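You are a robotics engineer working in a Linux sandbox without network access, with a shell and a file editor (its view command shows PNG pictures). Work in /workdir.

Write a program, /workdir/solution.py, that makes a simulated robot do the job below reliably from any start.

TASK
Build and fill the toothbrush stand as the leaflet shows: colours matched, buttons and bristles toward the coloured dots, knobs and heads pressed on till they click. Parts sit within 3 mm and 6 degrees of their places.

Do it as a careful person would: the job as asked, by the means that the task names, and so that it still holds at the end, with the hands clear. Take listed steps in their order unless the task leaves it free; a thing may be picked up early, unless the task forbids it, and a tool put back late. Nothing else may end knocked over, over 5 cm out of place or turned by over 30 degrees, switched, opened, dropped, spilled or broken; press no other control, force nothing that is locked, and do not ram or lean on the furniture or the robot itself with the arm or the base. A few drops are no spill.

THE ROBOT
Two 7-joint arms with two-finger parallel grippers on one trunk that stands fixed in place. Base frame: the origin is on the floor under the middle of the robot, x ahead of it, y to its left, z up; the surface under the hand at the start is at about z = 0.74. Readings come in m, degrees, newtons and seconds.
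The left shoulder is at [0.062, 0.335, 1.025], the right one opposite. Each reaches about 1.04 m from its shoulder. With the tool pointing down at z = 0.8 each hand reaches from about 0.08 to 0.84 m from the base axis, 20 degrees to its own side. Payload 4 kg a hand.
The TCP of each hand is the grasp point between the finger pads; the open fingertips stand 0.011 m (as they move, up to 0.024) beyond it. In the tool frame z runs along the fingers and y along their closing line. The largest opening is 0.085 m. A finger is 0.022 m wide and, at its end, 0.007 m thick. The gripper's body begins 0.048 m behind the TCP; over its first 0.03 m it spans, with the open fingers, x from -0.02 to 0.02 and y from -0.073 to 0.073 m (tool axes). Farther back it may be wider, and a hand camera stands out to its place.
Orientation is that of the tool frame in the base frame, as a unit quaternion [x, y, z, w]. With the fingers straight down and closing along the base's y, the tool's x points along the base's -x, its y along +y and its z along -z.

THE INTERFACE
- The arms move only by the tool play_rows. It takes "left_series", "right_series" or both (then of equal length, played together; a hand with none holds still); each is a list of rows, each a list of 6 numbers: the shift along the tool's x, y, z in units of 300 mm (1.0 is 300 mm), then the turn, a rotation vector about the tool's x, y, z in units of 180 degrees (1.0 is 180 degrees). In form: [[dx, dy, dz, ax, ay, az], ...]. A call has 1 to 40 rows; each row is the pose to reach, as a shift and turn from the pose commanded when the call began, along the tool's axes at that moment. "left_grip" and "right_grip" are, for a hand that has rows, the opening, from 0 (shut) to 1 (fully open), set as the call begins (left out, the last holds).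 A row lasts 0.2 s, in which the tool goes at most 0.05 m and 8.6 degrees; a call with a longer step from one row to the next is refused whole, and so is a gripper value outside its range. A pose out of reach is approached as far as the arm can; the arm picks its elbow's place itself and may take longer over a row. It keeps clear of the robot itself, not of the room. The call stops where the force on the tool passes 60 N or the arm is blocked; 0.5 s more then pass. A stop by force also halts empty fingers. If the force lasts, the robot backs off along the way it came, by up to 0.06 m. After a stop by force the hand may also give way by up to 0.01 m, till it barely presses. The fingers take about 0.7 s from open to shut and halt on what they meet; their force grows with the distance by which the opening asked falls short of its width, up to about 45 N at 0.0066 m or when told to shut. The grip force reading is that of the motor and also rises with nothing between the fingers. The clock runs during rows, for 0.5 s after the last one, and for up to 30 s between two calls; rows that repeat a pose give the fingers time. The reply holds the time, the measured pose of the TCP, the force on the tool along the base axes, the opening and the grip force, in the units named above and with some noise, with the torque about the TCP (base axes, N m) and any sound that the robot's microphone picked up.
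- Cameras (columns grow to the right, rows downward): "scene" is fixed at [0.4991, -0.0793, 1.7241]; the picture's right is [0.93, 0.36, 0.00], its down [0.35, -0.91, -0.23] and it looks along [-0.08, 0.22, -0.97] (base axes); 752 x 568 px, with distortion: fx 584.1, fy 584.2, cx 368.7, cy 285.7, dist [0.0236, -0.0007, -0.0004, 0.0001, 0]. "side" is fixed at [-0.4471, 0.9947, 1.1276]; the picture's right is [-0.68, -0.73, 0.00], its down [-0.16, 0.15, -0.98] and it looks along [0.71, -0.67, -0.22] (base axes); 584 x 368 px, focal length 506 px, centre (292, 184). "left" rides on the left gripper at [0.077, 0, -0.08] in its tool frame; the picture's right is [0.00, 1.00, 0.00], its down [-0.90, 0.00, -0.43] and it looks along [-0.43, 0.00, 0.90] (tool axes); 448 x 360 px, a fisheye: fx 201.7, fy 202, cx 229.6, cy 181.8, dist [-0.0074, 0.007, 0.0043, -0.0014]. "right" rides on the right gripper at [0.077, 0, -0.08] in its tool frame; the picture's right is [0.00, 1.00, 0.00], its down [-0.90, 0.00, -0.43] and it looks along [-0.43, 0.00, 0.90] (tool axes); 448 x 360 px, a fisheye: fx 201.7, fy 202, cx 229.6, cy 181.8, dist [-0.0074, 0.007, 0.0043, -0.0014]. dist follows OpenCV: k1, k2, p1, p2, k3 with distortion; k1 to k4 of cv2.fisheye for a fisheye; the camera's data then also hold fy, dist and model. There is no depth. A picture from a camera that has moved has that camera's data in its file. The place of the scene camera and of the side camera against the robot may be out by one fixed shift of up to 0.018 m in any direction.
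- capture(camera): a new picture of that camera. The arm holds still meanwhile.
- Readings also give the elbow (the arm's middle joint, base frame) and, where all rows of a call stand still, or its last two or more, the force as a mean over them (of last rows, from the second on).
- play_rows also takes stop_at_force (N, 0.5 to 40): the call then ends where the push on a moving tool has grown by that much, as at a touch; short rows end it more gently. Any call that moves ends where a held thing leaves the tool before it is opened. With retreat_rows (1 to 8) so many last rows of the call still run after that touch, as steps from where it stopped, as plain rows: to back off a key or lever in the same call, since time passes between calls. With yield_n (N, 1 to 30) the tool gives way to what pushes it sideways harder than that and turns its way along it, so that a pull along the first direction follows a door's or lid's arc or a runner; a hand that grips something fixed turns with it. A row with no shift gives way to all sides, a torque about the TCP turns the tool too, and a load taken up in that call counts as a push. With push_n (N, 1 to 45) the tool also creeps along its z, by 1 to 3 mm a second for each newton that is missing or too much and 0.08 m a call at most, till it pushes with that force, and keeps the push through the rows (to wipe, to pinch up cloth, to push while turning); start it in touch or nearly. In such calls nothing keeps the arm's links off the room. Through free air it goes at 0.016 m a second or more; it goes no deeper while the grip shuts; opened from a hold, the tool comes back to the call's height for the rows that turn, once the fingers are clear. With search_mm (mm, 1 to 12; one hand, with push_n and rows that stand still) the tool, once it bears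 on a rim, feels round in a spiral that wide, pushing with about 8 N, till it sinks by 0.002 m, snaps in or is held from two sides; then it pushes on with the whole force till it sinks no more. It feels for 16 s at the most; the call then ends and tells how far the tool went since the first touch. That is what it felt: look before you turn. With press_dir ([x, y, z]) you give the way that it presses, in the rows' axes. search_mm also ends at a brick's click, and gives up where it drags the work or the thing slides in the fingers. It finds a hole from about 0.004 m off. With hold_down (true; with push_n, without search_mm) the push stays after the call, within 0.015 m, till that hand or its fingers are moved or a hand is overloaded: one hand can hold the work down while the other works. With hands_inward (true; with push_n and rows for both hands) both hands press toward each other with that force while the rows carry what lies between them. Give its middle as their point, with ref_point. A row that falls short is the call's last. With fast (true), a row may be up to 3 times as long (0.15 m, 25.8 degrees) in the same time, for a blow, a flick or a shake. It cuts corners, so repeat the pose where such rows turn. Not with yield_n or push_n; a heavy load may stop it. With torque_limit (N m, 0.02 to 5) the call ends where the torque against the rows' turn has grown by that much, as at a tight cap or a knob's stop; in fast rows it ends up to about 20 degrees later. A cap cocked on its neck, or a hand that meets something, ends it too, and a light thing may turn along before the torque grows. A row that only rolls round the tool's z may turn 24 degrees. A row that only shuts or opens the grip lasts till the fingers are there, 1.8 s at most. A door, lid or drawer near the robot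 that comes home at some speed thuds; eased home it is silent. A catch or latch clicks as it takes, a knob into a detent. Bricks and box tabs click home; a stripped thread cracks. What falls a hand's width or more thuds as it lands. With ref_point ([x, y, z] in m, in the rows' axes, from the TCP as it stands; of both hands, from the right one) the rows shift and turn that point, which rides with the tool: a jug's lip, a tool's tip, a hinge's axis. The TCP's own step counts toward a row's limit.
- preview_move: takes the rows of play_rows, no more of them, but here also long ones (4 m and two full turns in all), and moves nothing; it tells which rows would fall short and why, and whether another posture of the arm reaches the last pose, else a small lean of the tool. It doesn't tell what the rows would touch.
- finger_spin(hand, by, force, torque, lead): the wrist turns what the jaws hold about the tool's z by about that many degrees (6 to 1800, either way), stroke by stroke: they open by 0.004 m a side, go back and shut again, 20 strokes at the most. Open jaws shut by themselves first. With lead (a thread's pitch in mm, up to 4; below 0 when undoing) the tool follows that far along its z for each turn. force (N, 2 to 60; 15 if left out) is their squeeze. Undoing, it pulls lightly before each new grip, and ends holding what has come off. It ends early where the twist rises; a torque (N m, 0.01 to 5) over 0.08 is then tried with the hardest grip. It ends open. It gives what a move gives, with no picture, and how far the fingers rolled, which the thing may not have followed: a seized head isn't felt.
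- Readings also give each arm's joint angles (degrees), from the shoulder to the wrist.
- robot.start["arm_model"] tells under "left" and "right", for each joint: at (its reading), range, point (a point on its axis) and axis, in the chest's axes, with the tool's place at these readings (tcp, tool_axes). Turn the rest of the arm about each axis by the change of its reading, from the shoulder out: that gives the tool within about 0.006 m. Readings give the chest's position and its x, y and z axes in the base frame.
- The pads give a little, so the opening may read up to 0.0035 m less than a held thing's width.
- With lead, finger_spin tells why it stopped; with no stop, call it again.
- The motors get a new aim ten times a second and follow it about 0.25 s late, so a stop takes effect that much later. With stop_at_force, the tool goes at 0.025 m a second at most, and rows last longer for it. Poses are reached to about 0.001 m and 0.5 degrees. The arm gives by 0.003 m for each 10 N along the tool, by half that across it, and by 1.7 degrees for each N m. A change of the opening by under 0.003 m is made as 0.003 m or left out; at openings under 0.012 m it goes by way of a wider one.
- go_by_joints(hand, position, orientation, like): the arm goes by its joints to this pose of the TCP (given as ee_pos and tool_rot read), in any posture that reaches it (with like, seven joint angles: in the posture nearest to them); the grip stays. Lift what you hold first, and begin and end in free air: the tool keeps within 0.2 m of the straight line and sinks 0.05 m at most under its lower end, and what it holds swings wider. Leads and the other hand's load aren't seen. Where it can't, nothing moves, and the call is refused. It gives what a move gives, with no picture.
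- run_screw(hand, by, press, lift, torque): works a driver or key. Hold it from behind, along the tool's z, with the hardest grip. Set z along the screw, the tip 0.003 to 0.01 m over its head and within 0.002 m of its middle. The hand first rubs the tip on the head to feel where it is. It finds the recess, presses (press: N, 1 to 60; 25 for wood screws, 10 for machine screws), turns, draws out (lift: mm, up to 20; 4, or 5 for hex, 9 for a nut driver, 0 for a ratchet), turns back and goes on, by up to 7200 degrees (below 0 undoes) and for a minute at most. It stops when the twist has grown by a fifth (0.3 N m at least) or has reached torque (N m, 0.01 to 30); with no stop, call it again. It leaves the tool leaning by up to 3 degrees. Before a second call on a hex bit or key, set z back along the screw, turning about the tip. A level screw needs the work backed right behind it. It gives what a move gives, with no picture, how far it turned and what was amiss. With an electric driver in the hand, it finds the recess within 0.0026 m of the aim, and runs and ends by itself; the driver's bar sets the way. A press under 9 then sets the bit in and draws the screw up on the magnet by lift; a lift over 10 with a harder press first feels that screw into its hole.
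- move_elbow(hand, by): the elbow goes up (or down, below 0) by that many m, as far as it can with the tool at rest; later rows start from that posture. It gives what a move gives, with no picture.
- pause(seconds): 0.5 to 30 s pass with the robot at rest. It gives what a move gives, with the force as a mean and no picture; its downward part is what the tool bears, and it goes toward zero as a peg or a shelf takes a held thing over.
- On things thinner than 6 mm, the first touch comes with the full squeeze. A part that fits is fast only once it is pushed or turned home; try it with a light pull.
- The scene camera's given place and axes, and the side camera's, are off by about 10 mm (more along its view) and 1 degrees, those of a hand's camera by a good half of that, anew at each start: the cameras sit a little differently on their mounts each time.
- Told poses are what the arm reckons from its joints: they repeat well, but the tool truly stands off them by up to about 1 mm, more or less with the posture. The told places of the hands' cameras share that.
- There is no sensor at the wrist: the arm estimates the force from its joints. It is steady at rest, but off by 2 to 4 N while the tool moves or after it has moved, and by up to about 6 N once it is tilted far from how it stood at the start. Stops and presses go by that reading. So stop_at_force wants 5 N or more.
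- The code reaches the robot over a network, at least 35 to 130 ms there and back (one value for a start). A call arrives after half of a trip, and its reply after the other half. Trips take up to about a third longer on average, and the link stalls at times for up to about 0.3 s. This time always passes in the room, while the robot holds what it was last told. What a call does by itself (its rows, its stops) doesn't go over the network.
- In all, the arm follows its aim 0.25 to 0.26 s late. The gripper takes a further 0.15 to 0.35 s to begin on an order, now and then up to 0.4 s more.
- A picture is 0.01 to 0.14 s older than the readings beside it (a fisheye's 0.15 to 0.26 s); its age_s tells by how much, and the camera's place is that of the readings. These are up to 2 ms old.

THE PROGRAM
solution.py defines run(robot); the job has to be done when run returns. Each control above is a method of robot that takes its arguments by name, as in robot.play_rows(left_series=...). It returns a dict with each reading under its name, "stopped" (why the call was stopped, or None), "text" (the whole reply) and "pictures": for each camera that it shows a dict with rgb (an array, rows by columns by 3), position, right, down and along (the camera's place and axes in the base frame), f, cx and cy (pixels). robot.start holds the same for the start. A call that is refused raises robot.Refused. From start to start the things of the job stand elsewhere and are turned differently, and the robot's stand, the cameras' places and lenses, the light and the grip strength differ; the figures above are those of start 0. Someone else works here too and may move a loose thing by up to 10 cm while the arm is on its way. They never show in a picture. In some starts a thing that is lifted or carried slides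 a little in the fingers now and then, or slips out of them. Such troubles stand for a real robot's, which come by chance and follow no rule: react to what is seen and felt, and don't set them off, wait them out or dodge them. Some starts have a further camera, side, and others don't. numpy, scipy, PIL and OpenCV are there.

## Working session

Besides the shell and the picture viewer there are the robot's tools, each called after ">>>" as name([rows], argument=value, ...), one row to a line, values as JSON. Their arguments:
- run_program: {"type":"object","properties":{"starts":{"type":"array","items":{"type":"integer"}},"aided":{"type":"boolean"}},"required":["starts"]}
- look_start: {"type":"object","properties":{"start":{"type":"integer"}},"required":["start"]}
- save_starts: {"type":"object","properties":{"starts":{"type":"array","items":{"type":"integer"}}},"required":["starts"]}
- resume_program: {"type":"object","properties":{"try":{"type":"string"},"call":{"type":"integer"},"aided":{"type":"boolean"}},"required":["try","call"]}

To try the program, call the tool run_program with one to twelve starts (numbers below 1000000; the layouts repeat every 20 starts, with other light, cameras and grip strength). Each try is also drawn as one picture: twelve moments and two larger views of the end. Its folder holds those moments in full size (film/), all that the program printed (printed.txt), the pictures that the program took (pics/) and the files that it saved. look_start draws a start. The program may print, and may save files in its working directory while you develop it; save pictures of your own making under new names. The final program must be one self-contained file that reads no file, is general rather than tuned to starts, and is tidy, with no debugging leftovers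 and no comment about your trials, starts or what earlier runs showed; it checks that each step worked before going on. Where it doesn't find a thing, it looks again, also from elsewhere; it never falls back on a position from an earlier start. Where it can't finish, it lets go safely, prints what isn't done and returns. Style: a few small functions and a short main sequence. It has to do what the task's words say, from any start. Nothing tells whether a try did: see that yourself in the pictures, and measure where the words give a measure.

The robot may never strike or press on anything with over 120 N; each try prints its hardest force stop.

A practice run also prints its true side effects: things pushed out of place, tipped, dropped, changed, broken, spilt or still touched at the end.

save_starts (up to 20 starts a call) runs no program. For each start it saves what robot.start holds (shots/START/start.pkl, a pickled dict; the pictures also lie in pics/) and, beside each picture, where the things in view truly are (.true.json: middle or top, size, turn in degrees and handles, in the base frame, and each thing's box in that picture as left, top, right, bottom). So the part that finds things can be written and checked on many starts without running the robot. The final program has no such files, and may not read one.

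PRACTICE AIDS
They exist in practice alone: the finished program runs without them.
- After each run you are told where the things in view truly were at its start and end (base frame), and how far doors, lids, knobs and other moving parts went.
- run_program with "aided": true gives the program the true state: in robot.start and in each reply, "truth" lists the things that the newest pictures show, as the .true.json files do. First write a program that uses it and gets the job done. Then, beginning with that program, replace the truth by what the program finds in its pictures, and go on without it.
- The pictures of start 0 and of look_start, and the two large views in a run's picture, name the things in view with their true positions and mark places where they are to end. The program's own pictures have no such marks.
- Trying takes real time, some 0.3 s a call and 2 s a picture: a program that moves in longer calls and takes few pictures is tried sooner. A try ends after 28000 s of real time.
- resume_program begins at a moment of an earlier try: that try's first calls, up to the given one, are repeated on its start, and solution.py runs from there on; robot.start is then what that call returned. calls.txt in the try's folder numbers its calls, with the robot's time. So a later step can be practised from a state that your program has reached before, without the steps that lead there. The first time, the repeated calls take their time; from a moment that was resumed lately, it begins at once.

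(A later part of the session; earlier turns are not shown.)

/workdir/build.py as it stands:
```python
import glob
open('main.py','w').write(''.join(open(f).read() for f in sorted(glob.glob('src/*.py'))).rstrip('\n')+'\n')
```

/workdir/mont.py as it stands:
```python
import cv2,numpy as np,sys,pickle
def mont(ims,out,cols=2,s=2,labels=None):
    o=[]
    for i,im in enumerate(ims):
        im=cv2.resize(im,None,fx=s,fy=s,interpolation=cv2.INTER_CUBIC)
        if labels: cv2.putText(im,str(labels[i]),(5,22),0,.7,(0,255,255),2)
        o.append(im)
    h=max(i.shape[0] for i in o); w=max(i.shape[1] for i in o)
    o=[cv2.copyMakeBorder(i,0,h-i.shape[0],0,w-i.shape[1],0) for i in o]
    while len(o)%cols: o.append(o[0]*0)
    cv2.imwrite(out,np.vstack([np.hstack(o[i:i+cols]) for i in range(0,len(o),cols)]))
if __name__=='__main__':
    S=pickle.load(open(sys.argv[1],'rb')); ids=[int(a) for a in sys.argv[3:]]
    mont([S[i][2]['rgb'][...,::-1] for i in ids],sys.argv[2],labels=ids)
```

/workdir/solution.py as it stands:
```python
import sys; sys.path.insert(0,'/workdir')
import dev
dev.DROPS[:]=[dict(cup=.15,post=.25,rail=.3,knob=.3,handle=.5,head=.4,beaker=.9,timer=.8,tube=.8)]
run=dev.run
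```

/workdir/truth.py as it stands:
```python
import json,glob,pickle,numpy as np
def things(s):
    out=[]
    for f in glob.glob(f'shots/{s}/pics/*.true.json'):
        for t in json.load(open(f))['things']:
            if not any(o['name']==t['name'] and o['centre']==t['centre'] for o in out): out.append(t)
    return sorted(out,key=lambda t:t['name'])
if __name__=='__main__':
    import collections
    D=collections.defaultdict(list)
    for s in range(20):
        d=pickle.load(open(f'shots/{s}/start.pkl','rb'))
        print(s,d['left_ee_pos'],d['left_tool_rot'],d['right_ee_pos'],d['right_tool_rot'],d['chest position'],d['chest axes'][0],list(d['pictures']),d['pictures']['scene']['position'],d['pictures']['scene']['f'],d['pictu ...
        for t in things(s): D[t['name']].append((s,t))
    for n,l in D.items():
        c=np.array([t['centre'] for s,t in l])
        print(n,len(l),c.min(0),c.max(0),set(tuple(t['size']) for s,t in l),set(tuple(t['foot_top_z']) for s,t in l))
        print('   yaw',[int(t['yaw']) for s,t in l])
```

```bash
cd /workdir && cp -r src src_ctx9_start && python build.py && cp solution.py drops_wrap.py && cp main.py solution.py && python -c "import solution" && cat dev.py && cat snapb.py && cat lg
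```

```text
"""Development wrapper: logs calls, fits and pictures of main.py"""
import sys,pickle,time,traceback,numpy as np
import main as M
np.set_printoptions(suppress=True,precision=1,linewidth=220)
LOG=[];VIEWS=[];EV=[];STATE={'clock':0,'n':0,'truth':None}
def log(*a): LOG.append('%4d %4.0f '%(STATE['n'],STATE['clock'])+' '.join(str(x) for x in a))
def ps(p):
    if p is None: return 'None'
    t=M.Rotation.from_matrix(p[:3,:3]).as_euler('ZYX',degrees=True); return f'{p[:3,3]*1e3}{t}'
def vid(v): return getattr(v,'id',-1)
class Proxy:
    def __init__(s,r): s._r=r; s.start=r.start; s.Refused=r.Refused
    def __getattr__(s,n):
        f=getattr(s._r,n)
        def g(**k):
            try: r=f(**k)
            except s.Refused as e: log('REFUSED',n,e); raise
            STATE['n']+=1; STATE['clock']=r.get('clock',STATE['clock'])
            if n=='capture': STATE['pic']=dict(r['pictures'][k['camera']]); STATE['truth']=r.get('truth')
            else:
                h='left' if 'left_series' in k or k.get('hand')=='left' else 'right' if 'right_series' in k or k.get('hand')=='right' else None
                ex=[x[:110] for x in r['text'].split('\n') if not x.startswith(('left_','right_','chest','clock','head pan')) and 'joints allow' not in x]
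                ex=[x.replace('the force on the tool changed by as much as was asked','TOUCH').split('; the comm')[0] for x in ex]
                if h: log('   ',h[0],n[:4],{a:(round(b,3) if np.isscalar(b) else '') for a,b in k.items() if not a.endswith('series') and a not in('hand','position','orientation','like')} or '',np.array(r[h+'_ee_pos'])*1e3,'F',np.array(r[h+'_wrist_force']),'w%.1f g%.0f'%(r[h+'_width']*1e3,r[h+'_grasp_force']),'q3467',np.array(r[h+'_joint angles'])[[2,3,5,6]].round(),ex or '')
                elif ex: log('    pause',ex)
            return r
        return g
def hook(owner,name,after,before=None):
    if not hasattr(owner,name): return
    f=getattr(owner,name)
    def g(*a,**k):
        if before: before(*a,**k)
        try: r=f(*a,**k)
        except M.Trouble as e:
            if not getattr(e,'seen',0): e.seen=1; log('TROUBLE in',name,e); (name=='approach' and isinstance(e,M.Blocked)) or NOTES.append('%s@%d:%s'%(STATE.get('part'),STATE['n'],str(e)[:22]))
            raise
        if after: after(r,*a,**k)
        return r
    setattr(owner,name,g)
NOTES=[]
def onlook(v,arm): v.id=len(VIEWS); VIEWS.append((arm.side,STATE['pic'],arm.gains,v.hand,arm.reading('width'),STATE['truth'])); log('  view',v.id,arm.side)
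def onfit(r,views,outline,guess,spread,pivot=None,**k):
    fr=sys._getframe(2)
    if 'share' in fr.f_locals and fr.f_locals.get('doubt',0)>.1: return
    nm=str(getattr(outline,'__self__','marks'))+'.'+outline.__name__
    piv=guess if pivot is None else pivot; d=M.inv(piv)@r[0]@M.inv(guess)@piv
    EV.append((nm,[vid(v) for v in views],guess,r[0],r[1],sys._getframe(2).f_code.co_name))
    log('  fit',sys._getframe(2).f_code.co_name,nm,[vid(v) for v in views],'sup %.2f'%r[1],'d',d[:3,3]*1e3,M.Rotation.from_matrix(d[:3,:3]).as_rotvec(degrees=True),'->',r[0][:3,3]*1e3,'%.1f'%M.yaw_of(r[0]))
def onplan(r,b,part,source,goal=None):
    if r is None: return
    else: log('  plan',part,r.arm.side,'grip',r.arm.aim_for(source@r.grip)[3:5].round(),'key',r.yaw,r.lean,'turn %.0f'%r.turn,'tilt',M.tilt_of(source),'>',goal is not None and (M.tilt_of(goal),(goal[:3,3]*1e3).round()))#)
def oninstall(b,part,*a): STATE['part']=str(part); log('=====',part,ps(part.pose))
def onbench(r,b,*a): STATE['bench']=b
hook(M.Arm,'look',onlook); hook(M,'fit_pose',onfit); hook(M.Bench,'plan',onplan); hook(M,'install',None,oninstall); hook(M.Bench,'__init__',onbench)
hook(M,'calibrate',lambda r,*a:r and log('calib',r[0][:3]*1e3,r[0][3:],ps(r[1])))
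def oninsert(r,*a):
    k=(STATE['n']-STATE['n0'])//2
    if STATE['feels']>1: NOTES.append('%s@%d:%dpecks'%(STATE.get('part'),STATE['n'],STATE['feels']))
hook(M,'insert',oninsert,lambda *a:STATE.update(n0=STATE['n'],feels=0))
hook(M.Arm,'feel',lambda r,*a:(STATE.update(feels=STATE.get('feels',0)+1),log('  gap %.1f'%(r*1e3))))
BASES={}
hook(M,'calibrate',lambda r,*a:r and BASES.update({('left','right')[len(BASES)%2]:r[1]}))
def onhand(r,view,part):
    hold=part.hold
    d=r@M.inv(hold); piv=M.upright([0,0,part.kind.depth*1e-3]); d=M.inv(piv)@d@piv; a=M.Rotation.from_matrix(d[:3,:3]).as_rotvec(degrees=True)
    log('  inhand',d[:3,3]*1e3,a); EV.append((str(part)+'.outline',[vid(view)],view.hand@hold,view.hand@r,1,'inhand'))
    if M.norm(d[:3,3])>.003 or M.norm(a[:2])>3: NOTES.append('%s@%d:slid'%(part,STATE['n']))
hook(M,'seen_in_hand',onhand)
for n in ('approach','take','put','click','inspect','move','relocate','seen_in_hand','hover','make_way','set_down'): hook(M,n,None)
hook(M.Bench,'way_out',lambda r,b,part:(log('  wayout',r and (r[0].side,r[0].aim_for(r[1]).round(3)*[1e3,1e3,1e3,1,1,1],r[2]*1e3)),NOTES.append('push' if r else 'nopush')))
hook(M,'set_down',lambda r,b,part,*a:NOTES.append('%s@%d:setdown'%(part,STATE['n'])))
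hook(M.Bench,'search',lambda r,b,part,*a:(log('  search',part,ps(r)),NOTES.append('found%s'%(None if r is None else '%s/%d'%((r[:3,3]*1e3).round().astype(int),M.tilt_of(r))))))
SNAP=[]
def snap(b,part,kind,*a):
    import copy
    SNAP.append(dict(n=STATE['n'],kind=kind,k=b.parts.index(part),args=a,parts=copy.deepcopy([(p.pose,p.site,p.placed) for p in b.parts]),base=b.base,leaflet=b.leaflet,racks=b.racks,border=[x.border for x in b.arms]))
hook(M.Bench,'search',None,lambda b,part,views,*a:snap(b,part,'search',[vid(v) for v in views],*a))
hook(M,'make_way',None,lambda b,part:snap(b,part,'way'))
DROPS=[]
def dropping():
    """practice only: let chosen parts fall on the way, to exercise the recovery"""
    carry=M.carry; rng=np.random.default_rng(int(1e4*abs(STATE['seed'])))
    def c(bench,part,arm,pose):
        first=not getattr(part,'dropped',0); part.dropped=1
        if first and rng.random()<DROPS[0].get(part.name,0):
            go=arm.go
            def cut(*w):
                arm.go=go; k=rng.integers(1,len(w)); go(*w[:k]); arm.grip(arm.reading('width')+.006); arm.grip(0); raise M.Trouble('DROP')
            arm.go=cut
        return carry(bench,part,arm,pose)
    M.carry=c; install=M.install; failed=set()
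    def inst(b,part):
        if part.name=='head' and part.colour in failed: return
        try: install(b,part)
        except M.Trouble:
            if part.name in('cup','post','rail'): raise
            failed.add(part.colour)
    M.install=inst
def run(robot):
    STATE['seed']=robot.start['left_ee_pos'][0]
    if DROPS: dropping()
    t=time.process_time(); M.print=lambda *a:log('PRINT',*a)
    try: M.run(Proxy(robot))
    except Exception: log(traceback.format_exc()); print(traceback.format_exc()[-600:])
    open('log.txt','w').write('\n'.join(LOG)+'\n')
    b=STATE['bench']
    pickle.dump(dict(snap=SNAP,views=VIEWS,ev=EV,mounts={a.side:a.mount for a in b.arms},bases=BASES,parts=[(p.name,p.colour,p.pose,p.placed) for p in b.parts]),open('dev.pkl','wb'))
    print('cpu %.0f clock %.0f placed %d'%(time.process_time()-t,STATE['clock'],sum(p.placed for p in b.parts)),brief())
def tight():
    """practice only: prefer the grips for tight places"""
    for n in M.TIGHT_GRIPS:
        a=M.KINDS[n].grips; M.KINDS[n]=M.KINDS[n]._replace(grips=M.TIGHT_GRIPS[n]); M.TIGHT_GRIPS[n]=tuple(a)
def toppling(names):
    """practice only: lay parts down before they are installed, to exercise the recovery"""
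    install,hands=M.install,M.Part.hands; done=set()
    def lay(b,part,tilt,rng):
        spots=M.grid([.44,0,b.base[2,3]-M.BASE_HEIGHT],(.16,.44),.02); tree=M.cKDTree(b.tops(part)[:,:2]); n=0
        for s in rng.permutation(spots):
            place=M.upright(s)@part.stance(tilt,rng.uniform(0,360))
            if tree.query(part.bulk(place)[:,:2])[0].min()<.03: continue
            n+=1
            if n>25: return log('CANNOT LAY')
            k=len(LOG); ok=b.plan(part,part.pose,place); del LOG[k:]
            if ok: break
        plan=M.approach(b,part,place)
        with M.holding(b,part,plan): M.set_down(b,part,plan.arm,place@M.upright(yaw=plan.turn))
        NOTES[-1:]=['LAID %s %s/%d'%(part,(place[:3,3]*1e3).round().astype(int),tilt)]; log(NOTES[-1])
        b.look_round(part,place[:3,3]); return True
    def inst(b,part):
        rng=np.random.default_rng(STATE['n']+int(1e4*abs(STATE['seed'])))
        if part.name in names and part.name not in done:
            done.add(part.name); STATE['part']=str(part)
            try:
                M.Part.hands=lambda s,p,f:hands(s,p,True)
                try: ok=lay(b,part,90,rng)
                finally: M.Part.hands=hands
                if ok and part.pose is not None and M.tilt_of(part.pose) and rng.random()<.5: lay(b,part,180 if part.name in('cup','knob') else 90,rng)
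            except M.Trouble as e: log('LAYING',e); M.let_go(b.active,part)
            part.tried=[]
        try: install(b,part)
        except M.Trouble:
            if part.name not in('beaker','timer','tube','head','knob'): raise
    M.install=inst
def tipping(names):
    """practice only: tip parts over on a free place before they are installed, to exercise the recovery"""
    install=M.install; done=set()
    def tip(b,part,rng):
        spots=M.grid([.44,0,b.base[2,3]-M.BASE_HEIGHT],(.14,.4),.02); tree=M.cKDTree(b.tops(part)[:,:2]); n=0
        for s in rng.permutation(spots):
            h=rng.uniform(0,360); lying=M.upright(s,h)@M.rigid([0,0,0],M.Rotation.from_euler('y',90,degrees=True))
            if tree.query(part.bulk(lying)[:,:2])[0].min()<.04: continue
            place=M.upright(s+[0,0,.012],h)@M.rigid([0,0,0],M.Rotation.from_euler('y',TIP.get(part.name,25),degrees=True))
            plan=b.plan(part,part.pose)
            for yaw in range(0,360,30):
                p=place@M.upright(yaw=yaw); hand=p@plan.grip
                if hand[2,2]<-.75 and abs(hand[2,1])<.15 and plan.arm.strain(hand,.05,b.tops(part),1.05)<3: break
            else: continue
            break
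        else: return log('CANNOT TIP')
        plan2=M.approach(b,part); p=p@plan.grip@M.inv(plan2.grip) if plan2.arm is plan.arm else None
        if p is None: return log('CANNOT TIP2')
        with M.holding(b,part,plan2):
            arm=plan2.arm; hand=place@M.upright(yaw=yaw)@plan.grip
            arm.travel(M.raised(hand,.03),b.tops(part),M.norm(M.spot_of(part.hold)))
            arm.feel(hand); arm.grip(.07); arm.rise(arm.aim[2]+.04); arm.grip(0); raise M.Trouble('TIPPED %s'%(s*1e3).round())
    def inst(b,part):
        rng=np.random.default_rng(STATE['n']+int(1e4*abs(STATE['seed'])))
        if part.name in names and part.name not in done and (part.name not in('handle','head') or rng.random()<.5):
            done.add(part.name); STATE['part']=str(part); log('===== TIP',part)
            try: tip(b,part,rng)
            except M.Trouble as e: log('TIPPING',e); NOTES.append(str(e)); M.let_go(b.active,part)
            part.tried=[]
        try: install(b,part)
        except M.Trouble:
            if part.name not in('beaker','timer','tube','head','knob'): raise
    M.install=inst
TIP={'beaker':42}

def brief():
    out=[];last=None
    for n in NOTES:
        if '@' in n:
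            p,rest=n.split('@',1); k,msg=rest.split(':',1)
            n=(msg if p==last else '| %s@%s:%s'%(p,k,msg)); last=p
        n=' '.join(n.split()).replace('found','').replace('[ ','[')
        if n not in out[-2:] or n=='setdown': out.append(n)
    return ' '.join(out)[:1000]
from off import *
class R: pass
def bench_at(run,k=-1,kind=None):
    r=Run(run); S=[s for s in r.d['snap'] if kind in(None,s['kind'])][k]
    rb=R(); rb.start=pickle.load(open('shots/0/start.pkl','rb')); b=Bench(rb)
    b.base,b.leaflet,b.racks=S['base'],S['leaflet'],S['racks']
    for p,(pose,site,placed) in zip(b.parts,S['parts']): p.pose,p.site,p.placed=pose,site,placed
    for a,x in zip(b.arms,S['border']): a.border=x; a.aim=a.home
    return r,b,b.parts[S['k']],S
#!/bin/bash
# lg RUN FROM TO [all]
awk -v a=$2 -v b=$3 '$1>=a && $1<=b' runs/$1/log.txt | if [ -z "$4" ]; then grep -v '^ *[0-9]* *[0-9]*     [lr] play  ' | grep -v 'fit locate'; else cat; fi | sed 's/  */ /g' | cut -c1-210
```

>>> run_program(starts=[60,61,62,63,64,65,66,67,68,69])

```text
start 60: the program ran to its end; ended at 933 s after 605 calls; force stops 0; side effects: none; picture: runs/032_start60/film.png
truly, at the start (base frame, m): square post middle [0.405, -0.059, 0.796], turned -90.0 degrees; square post middle [0.405, -0.121, 0.796], turned -90.0 degrees; brush rail middle [0.301, 0.118, 0.745], turned -85.0 degrees; blue drip cup middle [0.549, 0.169, 0.751], turned 57.0 degrees; blue toothbrush handle middle [0.5, 0.413, 0.824], turned -78.0 degrees; green drip cup middle [0.572, 0.322, 0.751], turned -92.0 degrees; green toothbrush handle middle [0.5, 0.529, 0.824], turned -115.0 degrees; red drip cup middle [0.274, 0.52, 0.751], turned -83.0 degrees; red toothbrush handle middle [0.5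, 0.355, 0.824], turned -60.0 degrees; purple drip cup middle [0.354, 0.447, 0.751], turned 120.0 degrees; purple toothbrush handle middle [0.5, 0.471, 0.824], turned -98.0 degrees; rinsing beaker middle [0.289, 0.356, 0.776], turned 15.0 degrees; mint toothpaste middle [0.564, 0.04, 0.795], turned -20.0 degrees; sand timer middle [0.289, -0.158, 0.78], turned 139.0 degrees; post knob middle [0.567, -0.126, 0.75], turned -75.0 degrees; post knob middle [0.293, -0.093, 0.75], turned 110.0 degrees
truly, at the end (base frame, m): square post middle [0.454, 0.278, 0.8], turned -90.0 degrees; square post middle [0.454, 0.022, 0.8], turned 180.0 degrees; brush rail middle [0.454, 0.15, 0.835], turned -90.0 degrees; blue drip cup middle [0.454, 0.228, 0.759], turned 57.0 degrees; blue toothbrush handle middle [0.453, 0.229, 0.831], turned -90.0 degrees; green drip cup middle [0.454, 0.176, 0.759], turned -137.0 degrees; green toothbrush handle middle [0.454, 0.176, 0.831], turned -89.0 degrees; red drip cup middle [0.454, 0.124, 0.759], turned -83.0 degrees; red toothbrush handle middle [0.453, 0.125, 0.831], turned -90.0 degrees; purple drip cup middle [0.454, 0.072, 0.759], turned 150.0 degrees; purple toothbrush handle middle [0.454, 0.072, 0.831], turned -90.0 degrees; rinsing beaker middle [0.387, 0.235, 0.784], turned -179.0 degrees; mint toothpaste middle [0.387, 0.151, 0.803], turned -92.0 degrees; sand timer middle [0.386, 0.07, 0.788], turned 139.0 degrees; post knob middle [0.454, 0.022, 0.851], turned -74.0 degrees; post knob middle [0.454, 0.278, 0.851], turned 110.0 degrees

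start 61: the program ran to its end; ended at 1116 s after 659 calls; force stops 0; side effects: none; picture: runs/032_start61/film.png
truly, at the start (base frame, m): square post middle [0.455, -0.259, 0.796], turned -90.0 degrees; square post middle [0.455, -0.321, 0.796], turned -90.0 degrees; brush rail middle [0.317, -0.118, 0.745], turned -78.0 degrees; blue drip cup middle [0.427, 0.289, 0.751], turned -17.0 degrees; blue toothbrush handle middle [0.55, 0.213, 0.824], turned -78.0 degrees; green drip cup middle [0.332, 0.108, 0.751], turned -94.0 degrees; green toothbrush handle middle [0.55, 0.329, 0.824], turned -115.0 degrees; red drip cup middle [0.709, 0.215, 0.751], turned -106.0 degrees; red toothbrush handle middle [0.55, 0.155, 0.824], turned -60.0 degrees; purple drip cup middle [0.28, 0.263, 0.751], turned 3.0 degrees; purple toothbrush handle middle [0.55, 0.271, 0.824], turned -98.0 degrees; rinsing beaker middle [0.645, 0.026, 0.776], turned 64.0 degrees; mint toothpaste middle [0.433, -0.381, 0.795], turned -49.0 degrees; sand timer middle [0.64, -0.15, 0.78], turned -82.0 degrees; post knob middle [0.525, -0.45, 0.75], turned -173.0 degrees; post knob middle [0.283, -0.317, 0.75], turned 129.0 degrees
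truly, at the end (base frame, m): square post middle [0.504, 0.078, 0.8], turned -90.0 degrees; square post middle [0.504, -0.178, 0.8], turned -180.0 degrees; brush rail middle [0.504, -0.05, 0.835], turned -90.0 degrees; blue drip cup middle [0.504, 0.028, 0.759], turned -14.0 degrees; blue toothbrush handle middle [0.505, 0.028, 0.831], turned -90.0 degrees; green drip cup middle [0.504, -0.024, 0.759], turned -94.0 degrees; green toothbrush handle middle [0.504, -0.025, 0.831], turned -90.0 degrees; red drip cup middle [0.504, -0.075, 0.759], turned -106.0 degrees; red toothbrush handle middle [0.504, -0.075, 0.831], turned -90.0 degrees; purple drip cup middle [0.504, -0.127, 0.759], turned 103.0 degrees; purple toothbrush handle middle [0.505, -0.127, 0.831], turned -90.0 degrees; rinsing beaker middle [0.437, 0.035, 0.784], turned 8.0 degrees; mint toothpaste middle [0.437, -0.051, 0.803], turned -92.0 degrees; sand timer middle [0.437, -0.13, 0.788], turned -126.0 degrees; post knob middle [0.504, -0.178, 0.851], turned -174.0 degrees; post knob middle [0.504, 0.078, 0.851], turned 83.0 degrees
green cup: it is not between the fingers
rail: it slipped out of the fingers

start 62: the program ran to its end; ended at 967 s after 645 calls; force stops 0; side effects: none; picture: runs/032_start62/film.png
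truly, at the start (base frame, m): square post middle [0.405, -0.159, 0.796], turned -90.0 degrees; square post middle [0.405, -0.221, 0.796], turned -90.0 degrees; brush rail middle [0.261, 0.049, 0.745], turned -79.0 degrees; blue drip cup middle [0.425, 0.481, 0.751], turned -10.0 degrees; blue toothbrush handle middle [0.5, 0.313, 0.824], turned -78.0 degrees; green drip cup middle [0.42, 0.364, 0.751], turned -179.0 degrees; green toothbrush handle middle [0.5, 0.429, 0.824], turned -115.0 degrees; red drip cup middle [0.231, 0.372, 0.751], turned 56.0 degrees; red toothbrush handle middle [0.5, 0.255, 0.824], turned -60.0 degrees; purple drip cup middle [0.402, 0.263, 0.751], turned 34.0 degrees; purple toothbrush handle middle [0.5, 0.371, 0.824], turned -98.0 degrees; rinsing beaker middle [0.581, 0.296, 0.776], turned 55.0 degrees; mint toothpaste middle [0.581, -0.093, 0.795], turned -81.0 degrees; sand timer middle [0.458, -0.263, 0.78], turned 136.0 degrees; post knob middle [0.276, -0.179, 0.75], turned 24.0 degrees; post knob middle [0.553, -0.003, 0.75], turned 11.0 degrees
truly, at the end (base frame, m): square post middle [0.454, 0.178, 0.8], turned 180.0 degrees; square post middle [0.454, -0.078, 0.8], turned -90.0 degrees; brush rail middle [0.454, 0.05, 0.835], turned -90.0 degrees; blue drip cup middle [0.454, 0.128, 0.759], turned -41.0 degrees; blue toothbrush handle middle [0.455, 0.128, 0.831], turned -90.0 degrees; green drip cup middle [0.454, 0.075, 0.759], turned 135.0 degrees; green toothbrush handle middle [0.454, 0.075, 0.831], turned -90.0 degrees; red drip cup middle [0.454, 0.024, 0.759], turned 56.0 degrees; red toothbrush handle middle [0.453, 0.025, 0.831], turned -90.0 degrees; purple drip cup middle [0.454, -0.028, 0.759], turned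 93.0 degrees; purple toothbrush handle middle [0.454, -0.028, 0.831], turned -90.0 degrees; rinsing beaker middle [0.387, 0.135, 0.784], turned 40.0 degrees; mint toothpaste middle [0.387, 0.049, 0.803], turned -90.0 degrees; sand timer middle [0.387, -0.03, 0.788], turned -164.0 degrees; post knob middle [0.454, -0.078, 0.851], turned 23.0 degrees; post knob middle [0.454, 0.178, 0.851], turned 12.0 degrees
red cup: it is not between the fingers

start 63: the program ran to its end; ended at 927 s after 610 calls; force stops 0; side effects: none; picture: runs/032_start63/film.png
truly, at the start (base frame, m): square post middle [0.405, -0.159, 0.796], turned -90.0 degrees; square post middle [0.405, -0.221, 0.796], turned -90.0 degrees; brush rail middle [0.287, 0.044, 0.745], turned -89.0 degrees; blue drip cup middle [0.296, 0.443, 0.751], turned 79.0 degrees; blue toothbrush handle middle [0.5, 0.313, 0.824], turned -78.0 degrees; green drip cup middle [0.546, 0.133, 0.751], turned 154.0 degrees; green toothbrush handle middle [0.5, 0.429, 0.824], turned -115.0 degrees; red drip cup middle [0.404, 0.357, 0.751], turned 127.0 degrees; red toothbrush handle middle [0.5, 0.255, 0.824], turned -60.0 degrees; purple drip cup middle [0.581, 0.377, 0.751], turned 58.0 degrees; purple toothbrush handle middle [0.5, 0.371, 0.824], turned -98.0 degrees; rinsing beaker middle [0.246, 0.249, 0.776], turned -166.0 degrees; mint toothpaste middle [0.594, -0.308, 0.795], turned 125.0 degrees; sand timer middle [0.642, -0.198, 0.78], turned -15.0 degrees; post knob middle [0.418, -0.36, 0.75], turned 111.0 degrees; post knob middle [0.351, -0.285, 0.75], turned -131.0 degrees
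truly, at the end (base frame, m): square post middle [0.454, 0.178, 0.8], turned -90.0 degrees; square post middle [0.454, -0.078, 0.8], turned 180.0 degrees; brush rail middle [0.454, 0.051, 0.835], turned -90.0 degrees; blue drip cup middle [0.454, 0.129, 0.759], turned 94.0 degrees; blue toothbrush handle middle [0.455, 0.129, 0.831], turned -91.0 degrees; green drip cup middle [0.454, 0.077, 0.759], turned 154.0 degrees; green toothbrush handle middle [0.454, 0.078, 0.831], turned -89.0 degrees; red drip cup middle [0.453, 0.025, 0.759], turned 131.0 degrees; red toothbrush handle middle [0.453, 0.025, 0.831], turned -90.0 degrees; purple drip cup middle [0.453, -0.028, 0.759], turned 119.0 degrees; purple toothbrush handle middle [0.454, -0.027, 0.831], turned -91.0 degrees; rinsing beaker middle [0.387, 0.136, 0.784], turned 58.0 degrees; mint toothpaste middle [0.388, 0.05, 0.803], turned -90.0 degrees; sand timer middle [0.386, -0.029, 0.788], turned 41.0 degrees; post knob middle [0.454, -0.078, 0.851], turned 110.0 degrees; post knob middle [0.454, 0.178, 0.851], turned 154.0 degrees

start 64: the program ran to its end; ended at 976 s after 630 calls; force stops 0; side effects: none; picture: runs/032_start64/film.png
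truly, at the start (base frame, m): square post middle [0.405, -0.209, 0.796], turned -90.0 degrees; square post middle [0.405, -0.271, 0.796], turned -90.0 degrees; brush rail middle [0.275, -0.075, 0.745], turned 84.0 degrees; blue drip cup middle [0.58, 0.267, 0.751], turned -39.0 degrees; blue toothbrush handle middle [0.5, 0.263, 0.824], turned -78.0 degrees; green drip cup middle [0.408, 0.319, 0.751], turned 22.0 degrees; green toothbrush handle middle [0.5, 0.379, 0.824], turned -115.0 degrees; red drip cup middle [0.269, 0.382, 0.751], turned 128.0 degrees; red toothbrush handle middle [0.5, 0.205, 0.824], turned -60.0 degrees; purple drip cup middle [0.326, 0.281, 0.751], turned -142.0 degrees; purple toothbrush handle middle [0.5, 0.321, 0.824], turned -98.0 degrees; rinsing beaker middle [0.698, 0.283, 0.776], turned -103.0 degrees; mint toothpaste middle [0.393, -0.357, 0.795], turned -32.0 degrees; sand timer middle [0.261, -0.308, 0.78], turned -116.0 degrees; post knob middle [0.541, -0.139, 0.75], turned 144.0 degrees; post knob middle [0.581, -0.353, 0.75], turned -134.0 degrees
truly, at the end (base frame, m): square post middle [0.454, 0.128, 0.8], turned 180.0 degrees; square post middle [0.454, -0.128, 0.8], turned -90.0 degrees; brush rail middle [0.454, 0.0, 0.835], turned 90.0 degrees; blue drip cup middle [0.454, 0.079, 0.759], turned -113.0 degrees; blue toothbrush handle middle [0.455, 0.079, 0.831], turned -90.0 degrees; green drip cup middle [0.454, 0.027, 0.759], turned 53.0 degrees; green toothbrush handle middle [0.454, 0.027, 0.831], turned -90.0 degrees; red drip cup middle [0.454, -0.026, 0.759], turned 129.0 degrees; red toothbrush handle middle [0.455, -0.026, 0.831], turned -91.0 degrees; purple drip cup middle [0.454, -0.077, 0.759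], turned -180.0 degrees; purple toothbrush handle middle [0.454, -0.077, 0.831], turned -90.0 degrees; rinsing beaker middle [0.387, 0.085, 0.784], turned -120.0 degrees; mint toothpaste middle [0.387, 0.0, 0.803], turned -90.0 degrees; sand timer middle [0.386, -0.08, 0.788], turned 34.0 degrees; post knob middle [0.454, 0.128, 0.851], turned 79.0 degrees; post knob middle [0.454, -0.128, 0.851], turned -135.0 degrees
green cup: it is not between the fingers

start 65: the program ran to its end; ended at 1007 s after 636 calls; force stops 0; side effects: none; picture: runs/032_start65/film.png
truly, at the start (base frame, m): square post middle [0.405, -0.259, 0.796], turned -90.0 degrees; square post middle [0.405, -0.321, 0.796], turned -90.0 degrees; brush rail middle [0.292, -0.009, 0.745], turned -84.0 degrees; blue drip cup middle [0.262, 0.18, 0.751], turned -125.0 degrees; blue toothbrush handle middle [0.5, 0.213, 0.824], turned -78.0 degrees; green drip cup middle [0.593, 0.265, 0.751], turned -147.0 degrees; green toothbrush handle middle [0.5, 0.329, 0.824], turned -115.0 degrees; red drip cup middle [0.33, 0.256, 0.751], turned 80.0 degrees; red toothbrush handle middle [0.5, 0.155, 0.824], turned -60.0 degrees; purple drip cup middle [0.53, 0.422, 0.751], turned -177.0 degrees; purple toothbrush handle middle [0.5, 0.271, 0.824], turned -98.0 degrees; rinsing beaker middle [0.367, 0.372, 0.776], turned -70.0 degrees; mint toothpaste middle [0.601, -0.426, 0.795], turned -60.0 degrees; sand timer middle [0.338, -0.361, 0.78], turned -82.0 degrees; post knob middle [0.56, -0.251, 0.75], turned -64.0 degrees; post knob middle [0.26, -0.278, 0.75], turned -74.0 degrees
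truly, at the end (base frame, m): square post middle [0.454, 0.078, 0.8], turned 180.0 degrees; square post middle [0.454, -0.178, 0.8], turned -180.0 degrees; brush rail middle [0.454, -0.05, 0.835], turned -90.0 degrees; blue drip cup middle [0.454, 0.028, 0.759], turned -125.0 degrees; blue toothbrush handle middle [0.453, 0.028, 0.831], turned -89.0 degrees; green drip cup middle [0.454, -0.025, 0.759], turned -134.0 degrees; green toothbrush handle middle [0.454, -0.025, 0.831], turned -91.0 degrees; red drip cup middle [0.454, -0.076, 0.759], turned 81.0 degrees; red toothbrush handle middle [0.454, -0.075, 0.831], turned -91.0 degrees; purple drip cup middle [0.454, -0.128, 0.759], turned -177.0 degrees; purple toothbrush handle middle [0.454, -0.127, 0.831], turned -89.0 degrees; rinsing beaker middle [0.387, 0.034, 0.784], turned 20.0 degrees; mint toothpaste middle [0.387, -0.05, 0.803], turned -91.0 degrees; sand timer middle [0.387, -0.13, 0.788], turned 23.0 degrees; post knob middle [0.454, 0.078, 0.851], turned -62.0 degrees; post knob middle [0.454, -0.178, 0.851], turned -74.0 degrees
green cup: it is not between the fingers

start 66: the program ran to its end; ended at 1054 s after 722 calls; force stops 0; side effects: none; picture: runs/032_start66/film.png
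truly, at the start (base frame, m): square post middle [0.405, -0.209, 0.796], turned -90.0 degrees; square post middle [0.405, -0.271, 0.796], turned -90.0 degrees; brush rail middle [0.261, 0.069, 0.745], turned -97.0 degrees; blue drip cup middle [0.273, 0.438, 0.751], turned 162.0 degrees; blue toothbrush handle middle [0.5, 0.263, 0.824], turned -78.0 degrees; green drip cup middle [0.642, 0.367, 0.751], turned -62.0 degrees; green toothbrush handle middle [0.5, 0.379, 0.824], turned -115.0 degrees; red drip cup middle [0.567, 0.102, 0.751], turned -148.0 degrees; red toothbrush handle middle [0.5, 0.205, 0.824], turned -60.0 degrees; purple drip cup middle [0.569, 0.222, 0.751], turned -54.0 degrees; purple toothbrush handle middle [0.5, 0.321, 0.824], turned -98.0 degrees; rinsing beaker middle [0.346, 0.346, 0.776], turned -77.0 degrees; mint toothpaste middle [0.26, -0.44, 0.795], turned -45.0 degrees; sand timer middle [0.284, -0.26, 0.78], turned -96.0 degrees; post knob middle [0.35, -0.293, 0.75], turned 108.0 degrees; post knob middle [0.581, -0.281, 0.75], turned -140.0 degrees
truly, at the end (base frame, m): square post middle [0.454, 0.128, 0.8], turned 89.0 degrees; square post middle [0.453, -0.128, 0.8], turned 180.0 degrees; brush rail middle [0.454, 0.0, 0.835], turned -90.0 degrees; blue drip cup middle [0.454, 0.077, 0.759], turned 177.0 degrees; blue toothbrush handle middle [0.454, 0.077, 0.831], turned -91.0 degrees; green drip cup middle [0.454, 0.025, 0.759], turned -64.0 degrees; green toothbrush handle middle [0.453, 0.025, 0.831], turned -90.0 degrees; red drip cup middle [0.453, -0.026, 0.759], turned -104.0 degrees; red toothbrush handle middle [0.453, -0.026, 0.831], turned -90.0 degrees; purple drip cup middle [0.454, -0.079, 0.759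], turned 5.0 degrees; purple toothbrush handle middle [0.454, -0.079, 0.831], turned -90.0 degrees; rinsing beaker middle [0.387, 0.085, 0.784], turned 57.0 degrees; mint toothpaste middle [0.387, 0.001, 0.803], turned -90.0 degrees; sand timer middle [0.387, -0.079, 0.788], turned 21.0 degrees; post knob middle [0.453, -0.128, 0.851], turned 108.0 degrees; post knob middle [0.454, 0.128, 0.851], turned -141.0 degrees

start 67: the program ran to its end; ended at 1104 s after 696 calls; force stops 0; side effects: none; picture: runs/032_start67/film.png
truly, at the start (base frame, m): square post middle [0.505, -0.109, 0.796], turned -90.0 degrees; square post middle [0.505, -0.171, 0.796], turned -90.0 degrees; brush rail middle [0.352, 0.088, 0.745], turned -85.0 degrees; blue drip cup middle [0.772, 0.398, 0.751], turned 141.0 degrees; blue toothbrush handle middle [0.6, 0.363, 0.824], turned -78.0 degrees; green drip cup middle [0.513, 0.518, 0.751], turned 34.0 degrees; green toothbrush handle middle [0.6, 0.479, 0.824], turned -115.0 degrees; red drip cup middle [0.533, 0.421, 0.751], turned -6.0 degrees; red toothbrush handle middle [0.6, 0.305, 0.824], turned -60.0 degrees; purple drip cup middle [0.458, 0.339, 0.751], turned 91.0 degrees; purple toothbrush handle middle [0.6, 0.421, 0.824], turned -98.0 degrees; rinsing beaker middle [0.407, 0.466, 0.776], turned -144.0 degrees; mint toothpaste middle [0.423, -0.238, 0.795], turned 39.0 degrees; sand timer middle [0.427, -0.162, 0.78], turned 62.0 degrees; post knob middle [0.34, -0.134, 0.75], turned 23.0 degrees; post knob middle [0.425, -0.097, 0.75], turned 89.0 degrees
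truly, at the end (base frame, m): square post middle [0.554, 0.229, 0.8], turned -90.0 degrees; square post middle [0.554, -0.027, 0.8], turned 90.0 degrees; brush rail middle [0.554, 0.101, 0.835], turned -90.0 degrees; blue drip cup middle [0.554, 0.179, 0.759], turned 66.0 degrees; blue toothbrush handle middle [0.554, 0.179, 0.831], turned -90.0 degrees; green drip cup middle [0.553, 0.126, 0.759], turned 4.0 degrees; green toothbrush handle middle [0.553, 0.126, 0.831], turned -88.0 degrees; red drip cup middle [0.554, 0.075, 0.759], turned 36.0 degrees; red toothbrush handle middle [0.554, 0.074, 0.831], turned -88.0 degrees; purple drip cup middle [0.553, 0.022, 0.759], turned 87.0 degrees; purple toothbrush handle middle [0.554, 0.023, 0.831], turned -90.0 degrees; rinsing beaker middle [0.486, 0.184, 0.784], turned -69.0 degrees; mint toothpaste middle [0.486, 0.1, 0.803], turned -89.0 degrees; sand timer middle [0.487, 0.021, 0.788], turned 167.0 degrees; post knob middle [0.554, -0.027, 0.851], turned 23.0 degrees; post knob middle [0.554, 0.229, 0.851], turned 89.0 degrees
red cup: it slipped out of the fingers

start 68: the program ran to its end; ended at 931 s after 613 calls; force stops 0; side effects: none; picture: runs/032_start68/film.png
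truly, at the start (base frame, m): square post middle [0.405, -0.209, 0.796], turned -90.0 degrees; square post middle [0.405, -0.271, 0.796], turned -90.0 degrees; brush rail middle [0.234, -0.106, 0.745], turned 94.0 degrees; blue drip cup middle [0.387, 0.352, 0.751], turned 21.0 degrees; blue toothbrush handle middle [0.5, 0.263, 0.824], turned -78.0 degrees; green drip cup middle [0.313, 0.269, 0.751], turned 137.0 degrees; green toothbrush handle middle [0.5, 0.379, 0.824], turned -115.0 degrees; red drip cup middle [0.236, 0.302, 0.751], turned -128.0 degrees; red toothbrush handle middle [0.5, 0.205, 0.824], turned -60.0 degrees; purple drip cup middle [0.429, 0.438, 0.751], turned 135.0 degrees; purple toothbrush handle middle [0.5, 0.321, 0.824], turned -98.0 degrees; rinsing beaker middle [0.277, 0.177, 0.776], turned 154.0 degrees; mint toothpaste middle [0.31, -0.176, 0.795], turned -106.0 degrees; sand timer middle [0.493, -0.415, 0.78], turned -7.0 degrees; post knob middle [0.663, -0.267, 0.75], turned 35.0 degrees; post knob middle [0.339, -0.349, 0.75], turned 94.0 degrees
truly, at the end (base frame, m): square post middle [0.454, 0.128, 0.8], turned 90.0 degrees; square post middle [0.454, -0.128, 0.8], turned 180.0 degrees; brush rail middle [0.454, 0.0, 0.835], turned 90.0 degrees; blue drip cup middle [0.453, 0.078, 0.759], turned 66.0 degrees; blue toothbrush handle middle [0.454, 0.077, 0.831], turned -91.0 degrees; green drip cup middle [0.454, 0.025, 0.759], turned -163.0 degrees; green toothbrush handle middle [0.455, 0.025, 0.831], turned -90.0 degrees; red drip cup middle [0.454, -0.026, 0.759], turned -129.0 degrees; red toothbrush handle middle [0.455, -0.027, 0.831], turned -90.0 degrees; purple drip cup middle [0.454, -0.077, 0.759],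 turned 105.0 degrees; purple toothbrush handle middle [0.454, -0.077, 0.831], turned -90.0 degrees; rinsing beaker middle [0.387, 0.085, 0.784], turned 154.0 degrees; mint toothpaste middle [0.386, -0.001, 0.803], turned -91.0 degrees; sand timer middle [0.387, -0.08, 0.788], turned -66.0 degrees; post knob middle [0.454, 0.128, 0.851], turned 35.0 degrees; post knob middle [0.454, -0.128, 0.851], turned 100.0 degrees

start 69: the program ran to its end; ended at 1962 s after 1338 calls; force stops 1, the hardest at 63 N; side effects: tb timer on the floor; picture: runs/032_start69/film.png
truly, at the start (base frame, m): square post middle [0.455, -0.209, 0.796], turned -90.0 degrees; square post middle [0.455, -0.271, 0.796], turned -90.0 degrees; brush rail middle [0.334, 0.055, 0.745], turned -95.0 degrees; blue drip cup middle [0.362, 0.317, 0.751], turned 98.0 degrees; blue toothbrush handle middle [0.55, 0.263, 0.824], turned -78.0 degrees; green drip cup middle [0.418, 0.232, 0.751], turned 14.0 degrees; green toothbrush handle middle [0.55, 0.379, 0.824], turned -115.0 degrees; red drip cup middle [0.471, 0.355, 0.751], turned 50.0 degrees; red toothbrush handle middle [0.55, 0.205, 0.824], turned -60.0 degrees; purple drip cup middle [0.707, 0.283, 0.751], turned 115.0 degrees; purple toothbrush handle middle [0.55, 0.321, 0.824], turned -98.0 degrees; rinsing beaker middle [0.603, 0.45, 0.776], turned 37.0 degrees; mint toothpaste middle [0.709, -0.302, 0.795], turned -109.0 degrees; sand timer middle [0.597, -0.096, 0.78], turned -60.0 degrees; post knob middle [0.398, -0.323, 0.75], turned -139.0 degrees; post knob middle [0.496, -0.18, 0.75], turned 26.0 degrees
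truly, at the end (base frame, m): square post middle [0.504, 0.128, 0.8], turned -180.0 degrees; square post middle [0.504, -0.128, 0.8], turned -180.0 degrees; brush rail middle [0.504, 0.0, 0.835], turned -90.0 degrees; blue drip cup middle [0.503, 0.079, 0.759], turned 143.0 degrees; blue toothbrush handle middle [0.504, 0.078, 0.831], turned -91.0 degrees; green drip cup middle [0.504, 0.026, 0.759], turned 15.0 degrees; green toothbrush handle middle [0.504, 0.025, 0.831], turned -90.0 degrees; red drip cup middle [0.504, -0.026, 0.759], turned 34.0 degrees; red toothbrush handle middle [0.505, -0.026, 0.831], turned -89.0 degrees; purple drip cup middle [0.504, -0.077, 0.759], turned 86.0 degrees; purple toothbrush handle middle [0.503, -0.077, 0.831], turned -91.0 degrees; rinsing beaker middle [0.437, 0.085, 0.784], turned 52.0 degrees; mint toothpaste middle [0.709, -0.302, 0.795], turned -109.0 degrees; sand timer middle [0.803, 0.654, 0.015], turned 42.0 degrees; post knob middle [0.504, -0.128, 0.851], turned -138.0 degrees; post knob middle [0.504, 0.128, 0.851], turned 15.0 degrees
knob: it does not go in
purple handle: it slipped out of the fingers
timer: it slipped out of the fingers
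timer: it slipped out of the fingers
timer: it is not found
timer: it is not found
timer: it is not found
timer: it is not found
timer: it is not found
timer: it is not found
timer: it is not found
timer: it is not found
timer: it is not found
Stopped: the timer does not get to its place. Not done: timer, tube
```

View /workdir/runs/032_start69/film.png

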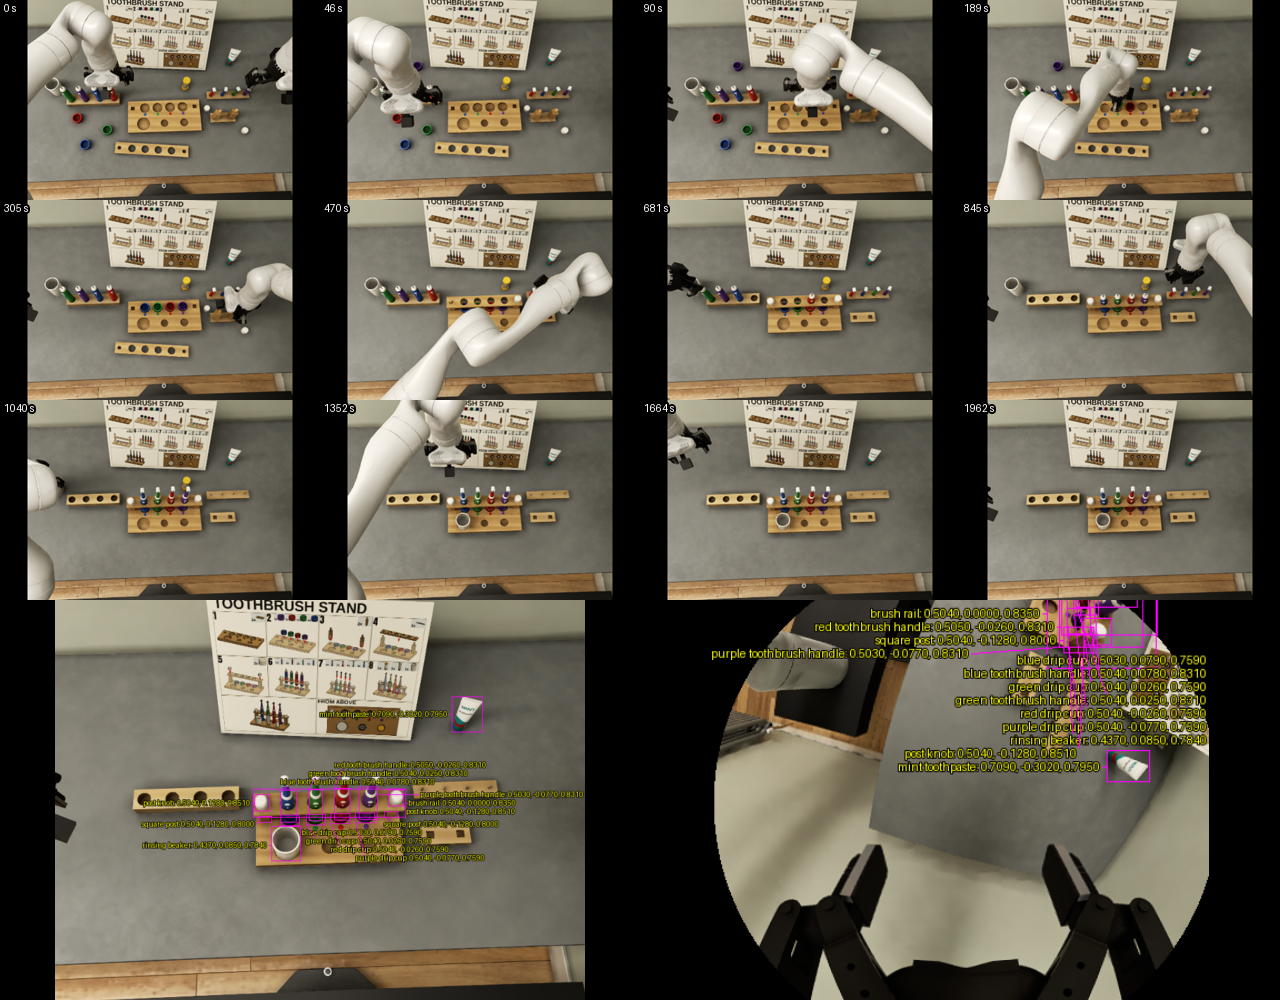

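```bash
cd /workdir && ls runs/032_start69 && ls runs/032_start69/pics | wc -l && ls runs/032_start69/pics | head -5 && head -c 1200 runs/032_start69/calls.txt && grep -n -i 'stop\|left the\|thud' runs/032_start69/calls.txt | cut -c1-220 | head -20
```

```text
calls.txt
film
film.png
pics
printed.txt
solution.py
556
000_left.json
000_left.png
000_right.json
000_right.png
000_scene.json
1 1.0 s play_rows
2 3.3 s go_by_joints
3 4.1 s play_rows
4 8.5 s go_by_joints
5 9.3 s play_rows
6 12.6 s play_rows
7 13.7 s pause
8 13.7 s capture
9 15.4 s play_rows
10 16.2 s play_rows
11 17.7 s play_rows
12 18.8 s pause
13 18.8 s capture
14 20.0 s play_rows
15 21.1 s pause
16 21.1 s capture
17 22.7 s play_rows
18 23.7 s pause
19 23.8 s capture
20 26.0 s play_rows
21 27.0 s pause
22 27.1 s capture
23 29.3 s play_rows
24 30.3 s pause
25 30.4 s capture
26 34.4 s play_rows
27 35.4 s pause
28 35.5 s capture
29 37.1 s play_rows
30 38.1 s pause
31 38.2 s capture
32 40.2 s play_rows
33 41.0 s play_rows
34 42.3 s play_rows
35 43.4 s pause
36 43.5 s capture
37 45.2 s play_rows
38 46.3 s pause
39 46.3 s capture
40 48.7 s play_rows
41 49.7 s pause
42 49.8 s capture
43 52.1 s play_rows
44 53.2 s pause
45 53.2 s capture
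46 54.8 s play_rows
47 57.2 s go_by_joints
48 58.0 s play_rows
49 61.3 s play_rows
50 62.4 s pause
51 62.4 s capture
52 64.1 s play_rows
53 64.9 s play_rows
54 66.3 s play_rows
55 67.3 s pause
56 67.4 s capture
57 68.7 s play_rows
58 69.8 s pause
59 69.8 s capture
60 71.9 s play_rows
61 73.0 s pause
62 73.1 s capture
63 76.0 s play_rows
64 77.1 s pause
65 77.1 s capture
66 79.3
```

```bash
cd /workdir && cat wrap.py && cp wrap.py solution.py && cat off.py
```

```text
import sys; sys.path.insert(0,'/workdir')
from dev import run
import build,importlib,pickle,time,numpy as np,cv2
from main import *
import main
from truth import things
from mont import mont
np.set_printoptions(suppress=True,precision=2,linewidth=200)
def mk(shot,mount=np.zeros(6),gains=None):
    h,r,pic,tag=shot
    return View(pic,mount,white_balance(pic) if gains is None else gains,rigid(r[h+'_ee_pos'],Rotation.from_quat(r[h+'_tool_rot'])),r[h+'_width'])
def load(run): return pickle.load(open(f'runs/{run}/shots.pkl','rb'))
def truebase(s): return np.array([t for t in things(s%20) if t['name']=='red toothbrush handle'][0]['centre'][:2])-[.5,.355]+[.418,.15]
def draw(v,P,box=None,col=(0,255,255),im=None,n=450,pad=12):
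    uv=v.project(P)
    if box is None: c=(uv.max(0)+uv.min(0))/2; r=max(np.ptp(uv,axis=0))/2+pad; box=(c[0]-r,c[1]-r,r*2); 
    s=n/box[2]
    if im is None: im=cv2.warpAffine(np.clip(v.rgb[...,::-1],0,255).astype(np.uint8),np.array([[s,0,-box[0]*s],[0,s,-box[1]*s]]),(n,n),flags=cv2.INTER_CUBIC)
    for p,o in zip(uv,v.shows(uv)): cv2.circle(im,tuple(((p-box[:2])*s*16).astype(int)),20,col if o else (255,0,255),-1,cv2.LINE_AA,4)
    return im
def drawpart(v,part,pose,**k): return draw(v,posed(part.outline(apply(inv(pose),v.eye)/MM),pose)[0],**k)
class Run:
    def __init__(s,name):
        s.d=pickle.load(open(f'runs/{name}/dev.pkl','rb')); s.ev=s.d['ev']; s.c={}
    def v(s,i):
        if i not in s.c:
            side,pic,g,hand,op,tr=s.d['views'][i]; s.c[i]=View(pic,s.d['mounts'][side],g,hand,op); s.c[i].truth=tr; s.c[i].id=i
        return s.c[i]
    def raw(s,i): return np.clip(s.v(i).rgb[...,::-1],0,255).astype(np.uint8)
    def fit(s,i,nm=''):
        return [e for e in s.ev if i in e[1] and nm in e[0]][-1]
def partof(nm):
    w=nm.split('.')[0].split(); return Part(w[-1],w[0] if len(w)>1 else None)
if __name__=='__main__':
    import sys
    r=Run(sys.argv[1]); ims=[]; lab=[]
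    for a in sys.argv[2:]:
        if a.endswith('r'): ims.append(r.raw(int(a[:-1])))
        else:
            i=int(a); e=[e for e in r.ev if i in e[1] and not e[0].startswith('marks')][-1]; ims.append(drawpart(r.v(i),partof(e[0]),e[3],n=360))
        lab.append(a)
    mont(ims,'v/a.png',cols=min(4,len(ims)),s=1,labels=lab)
```

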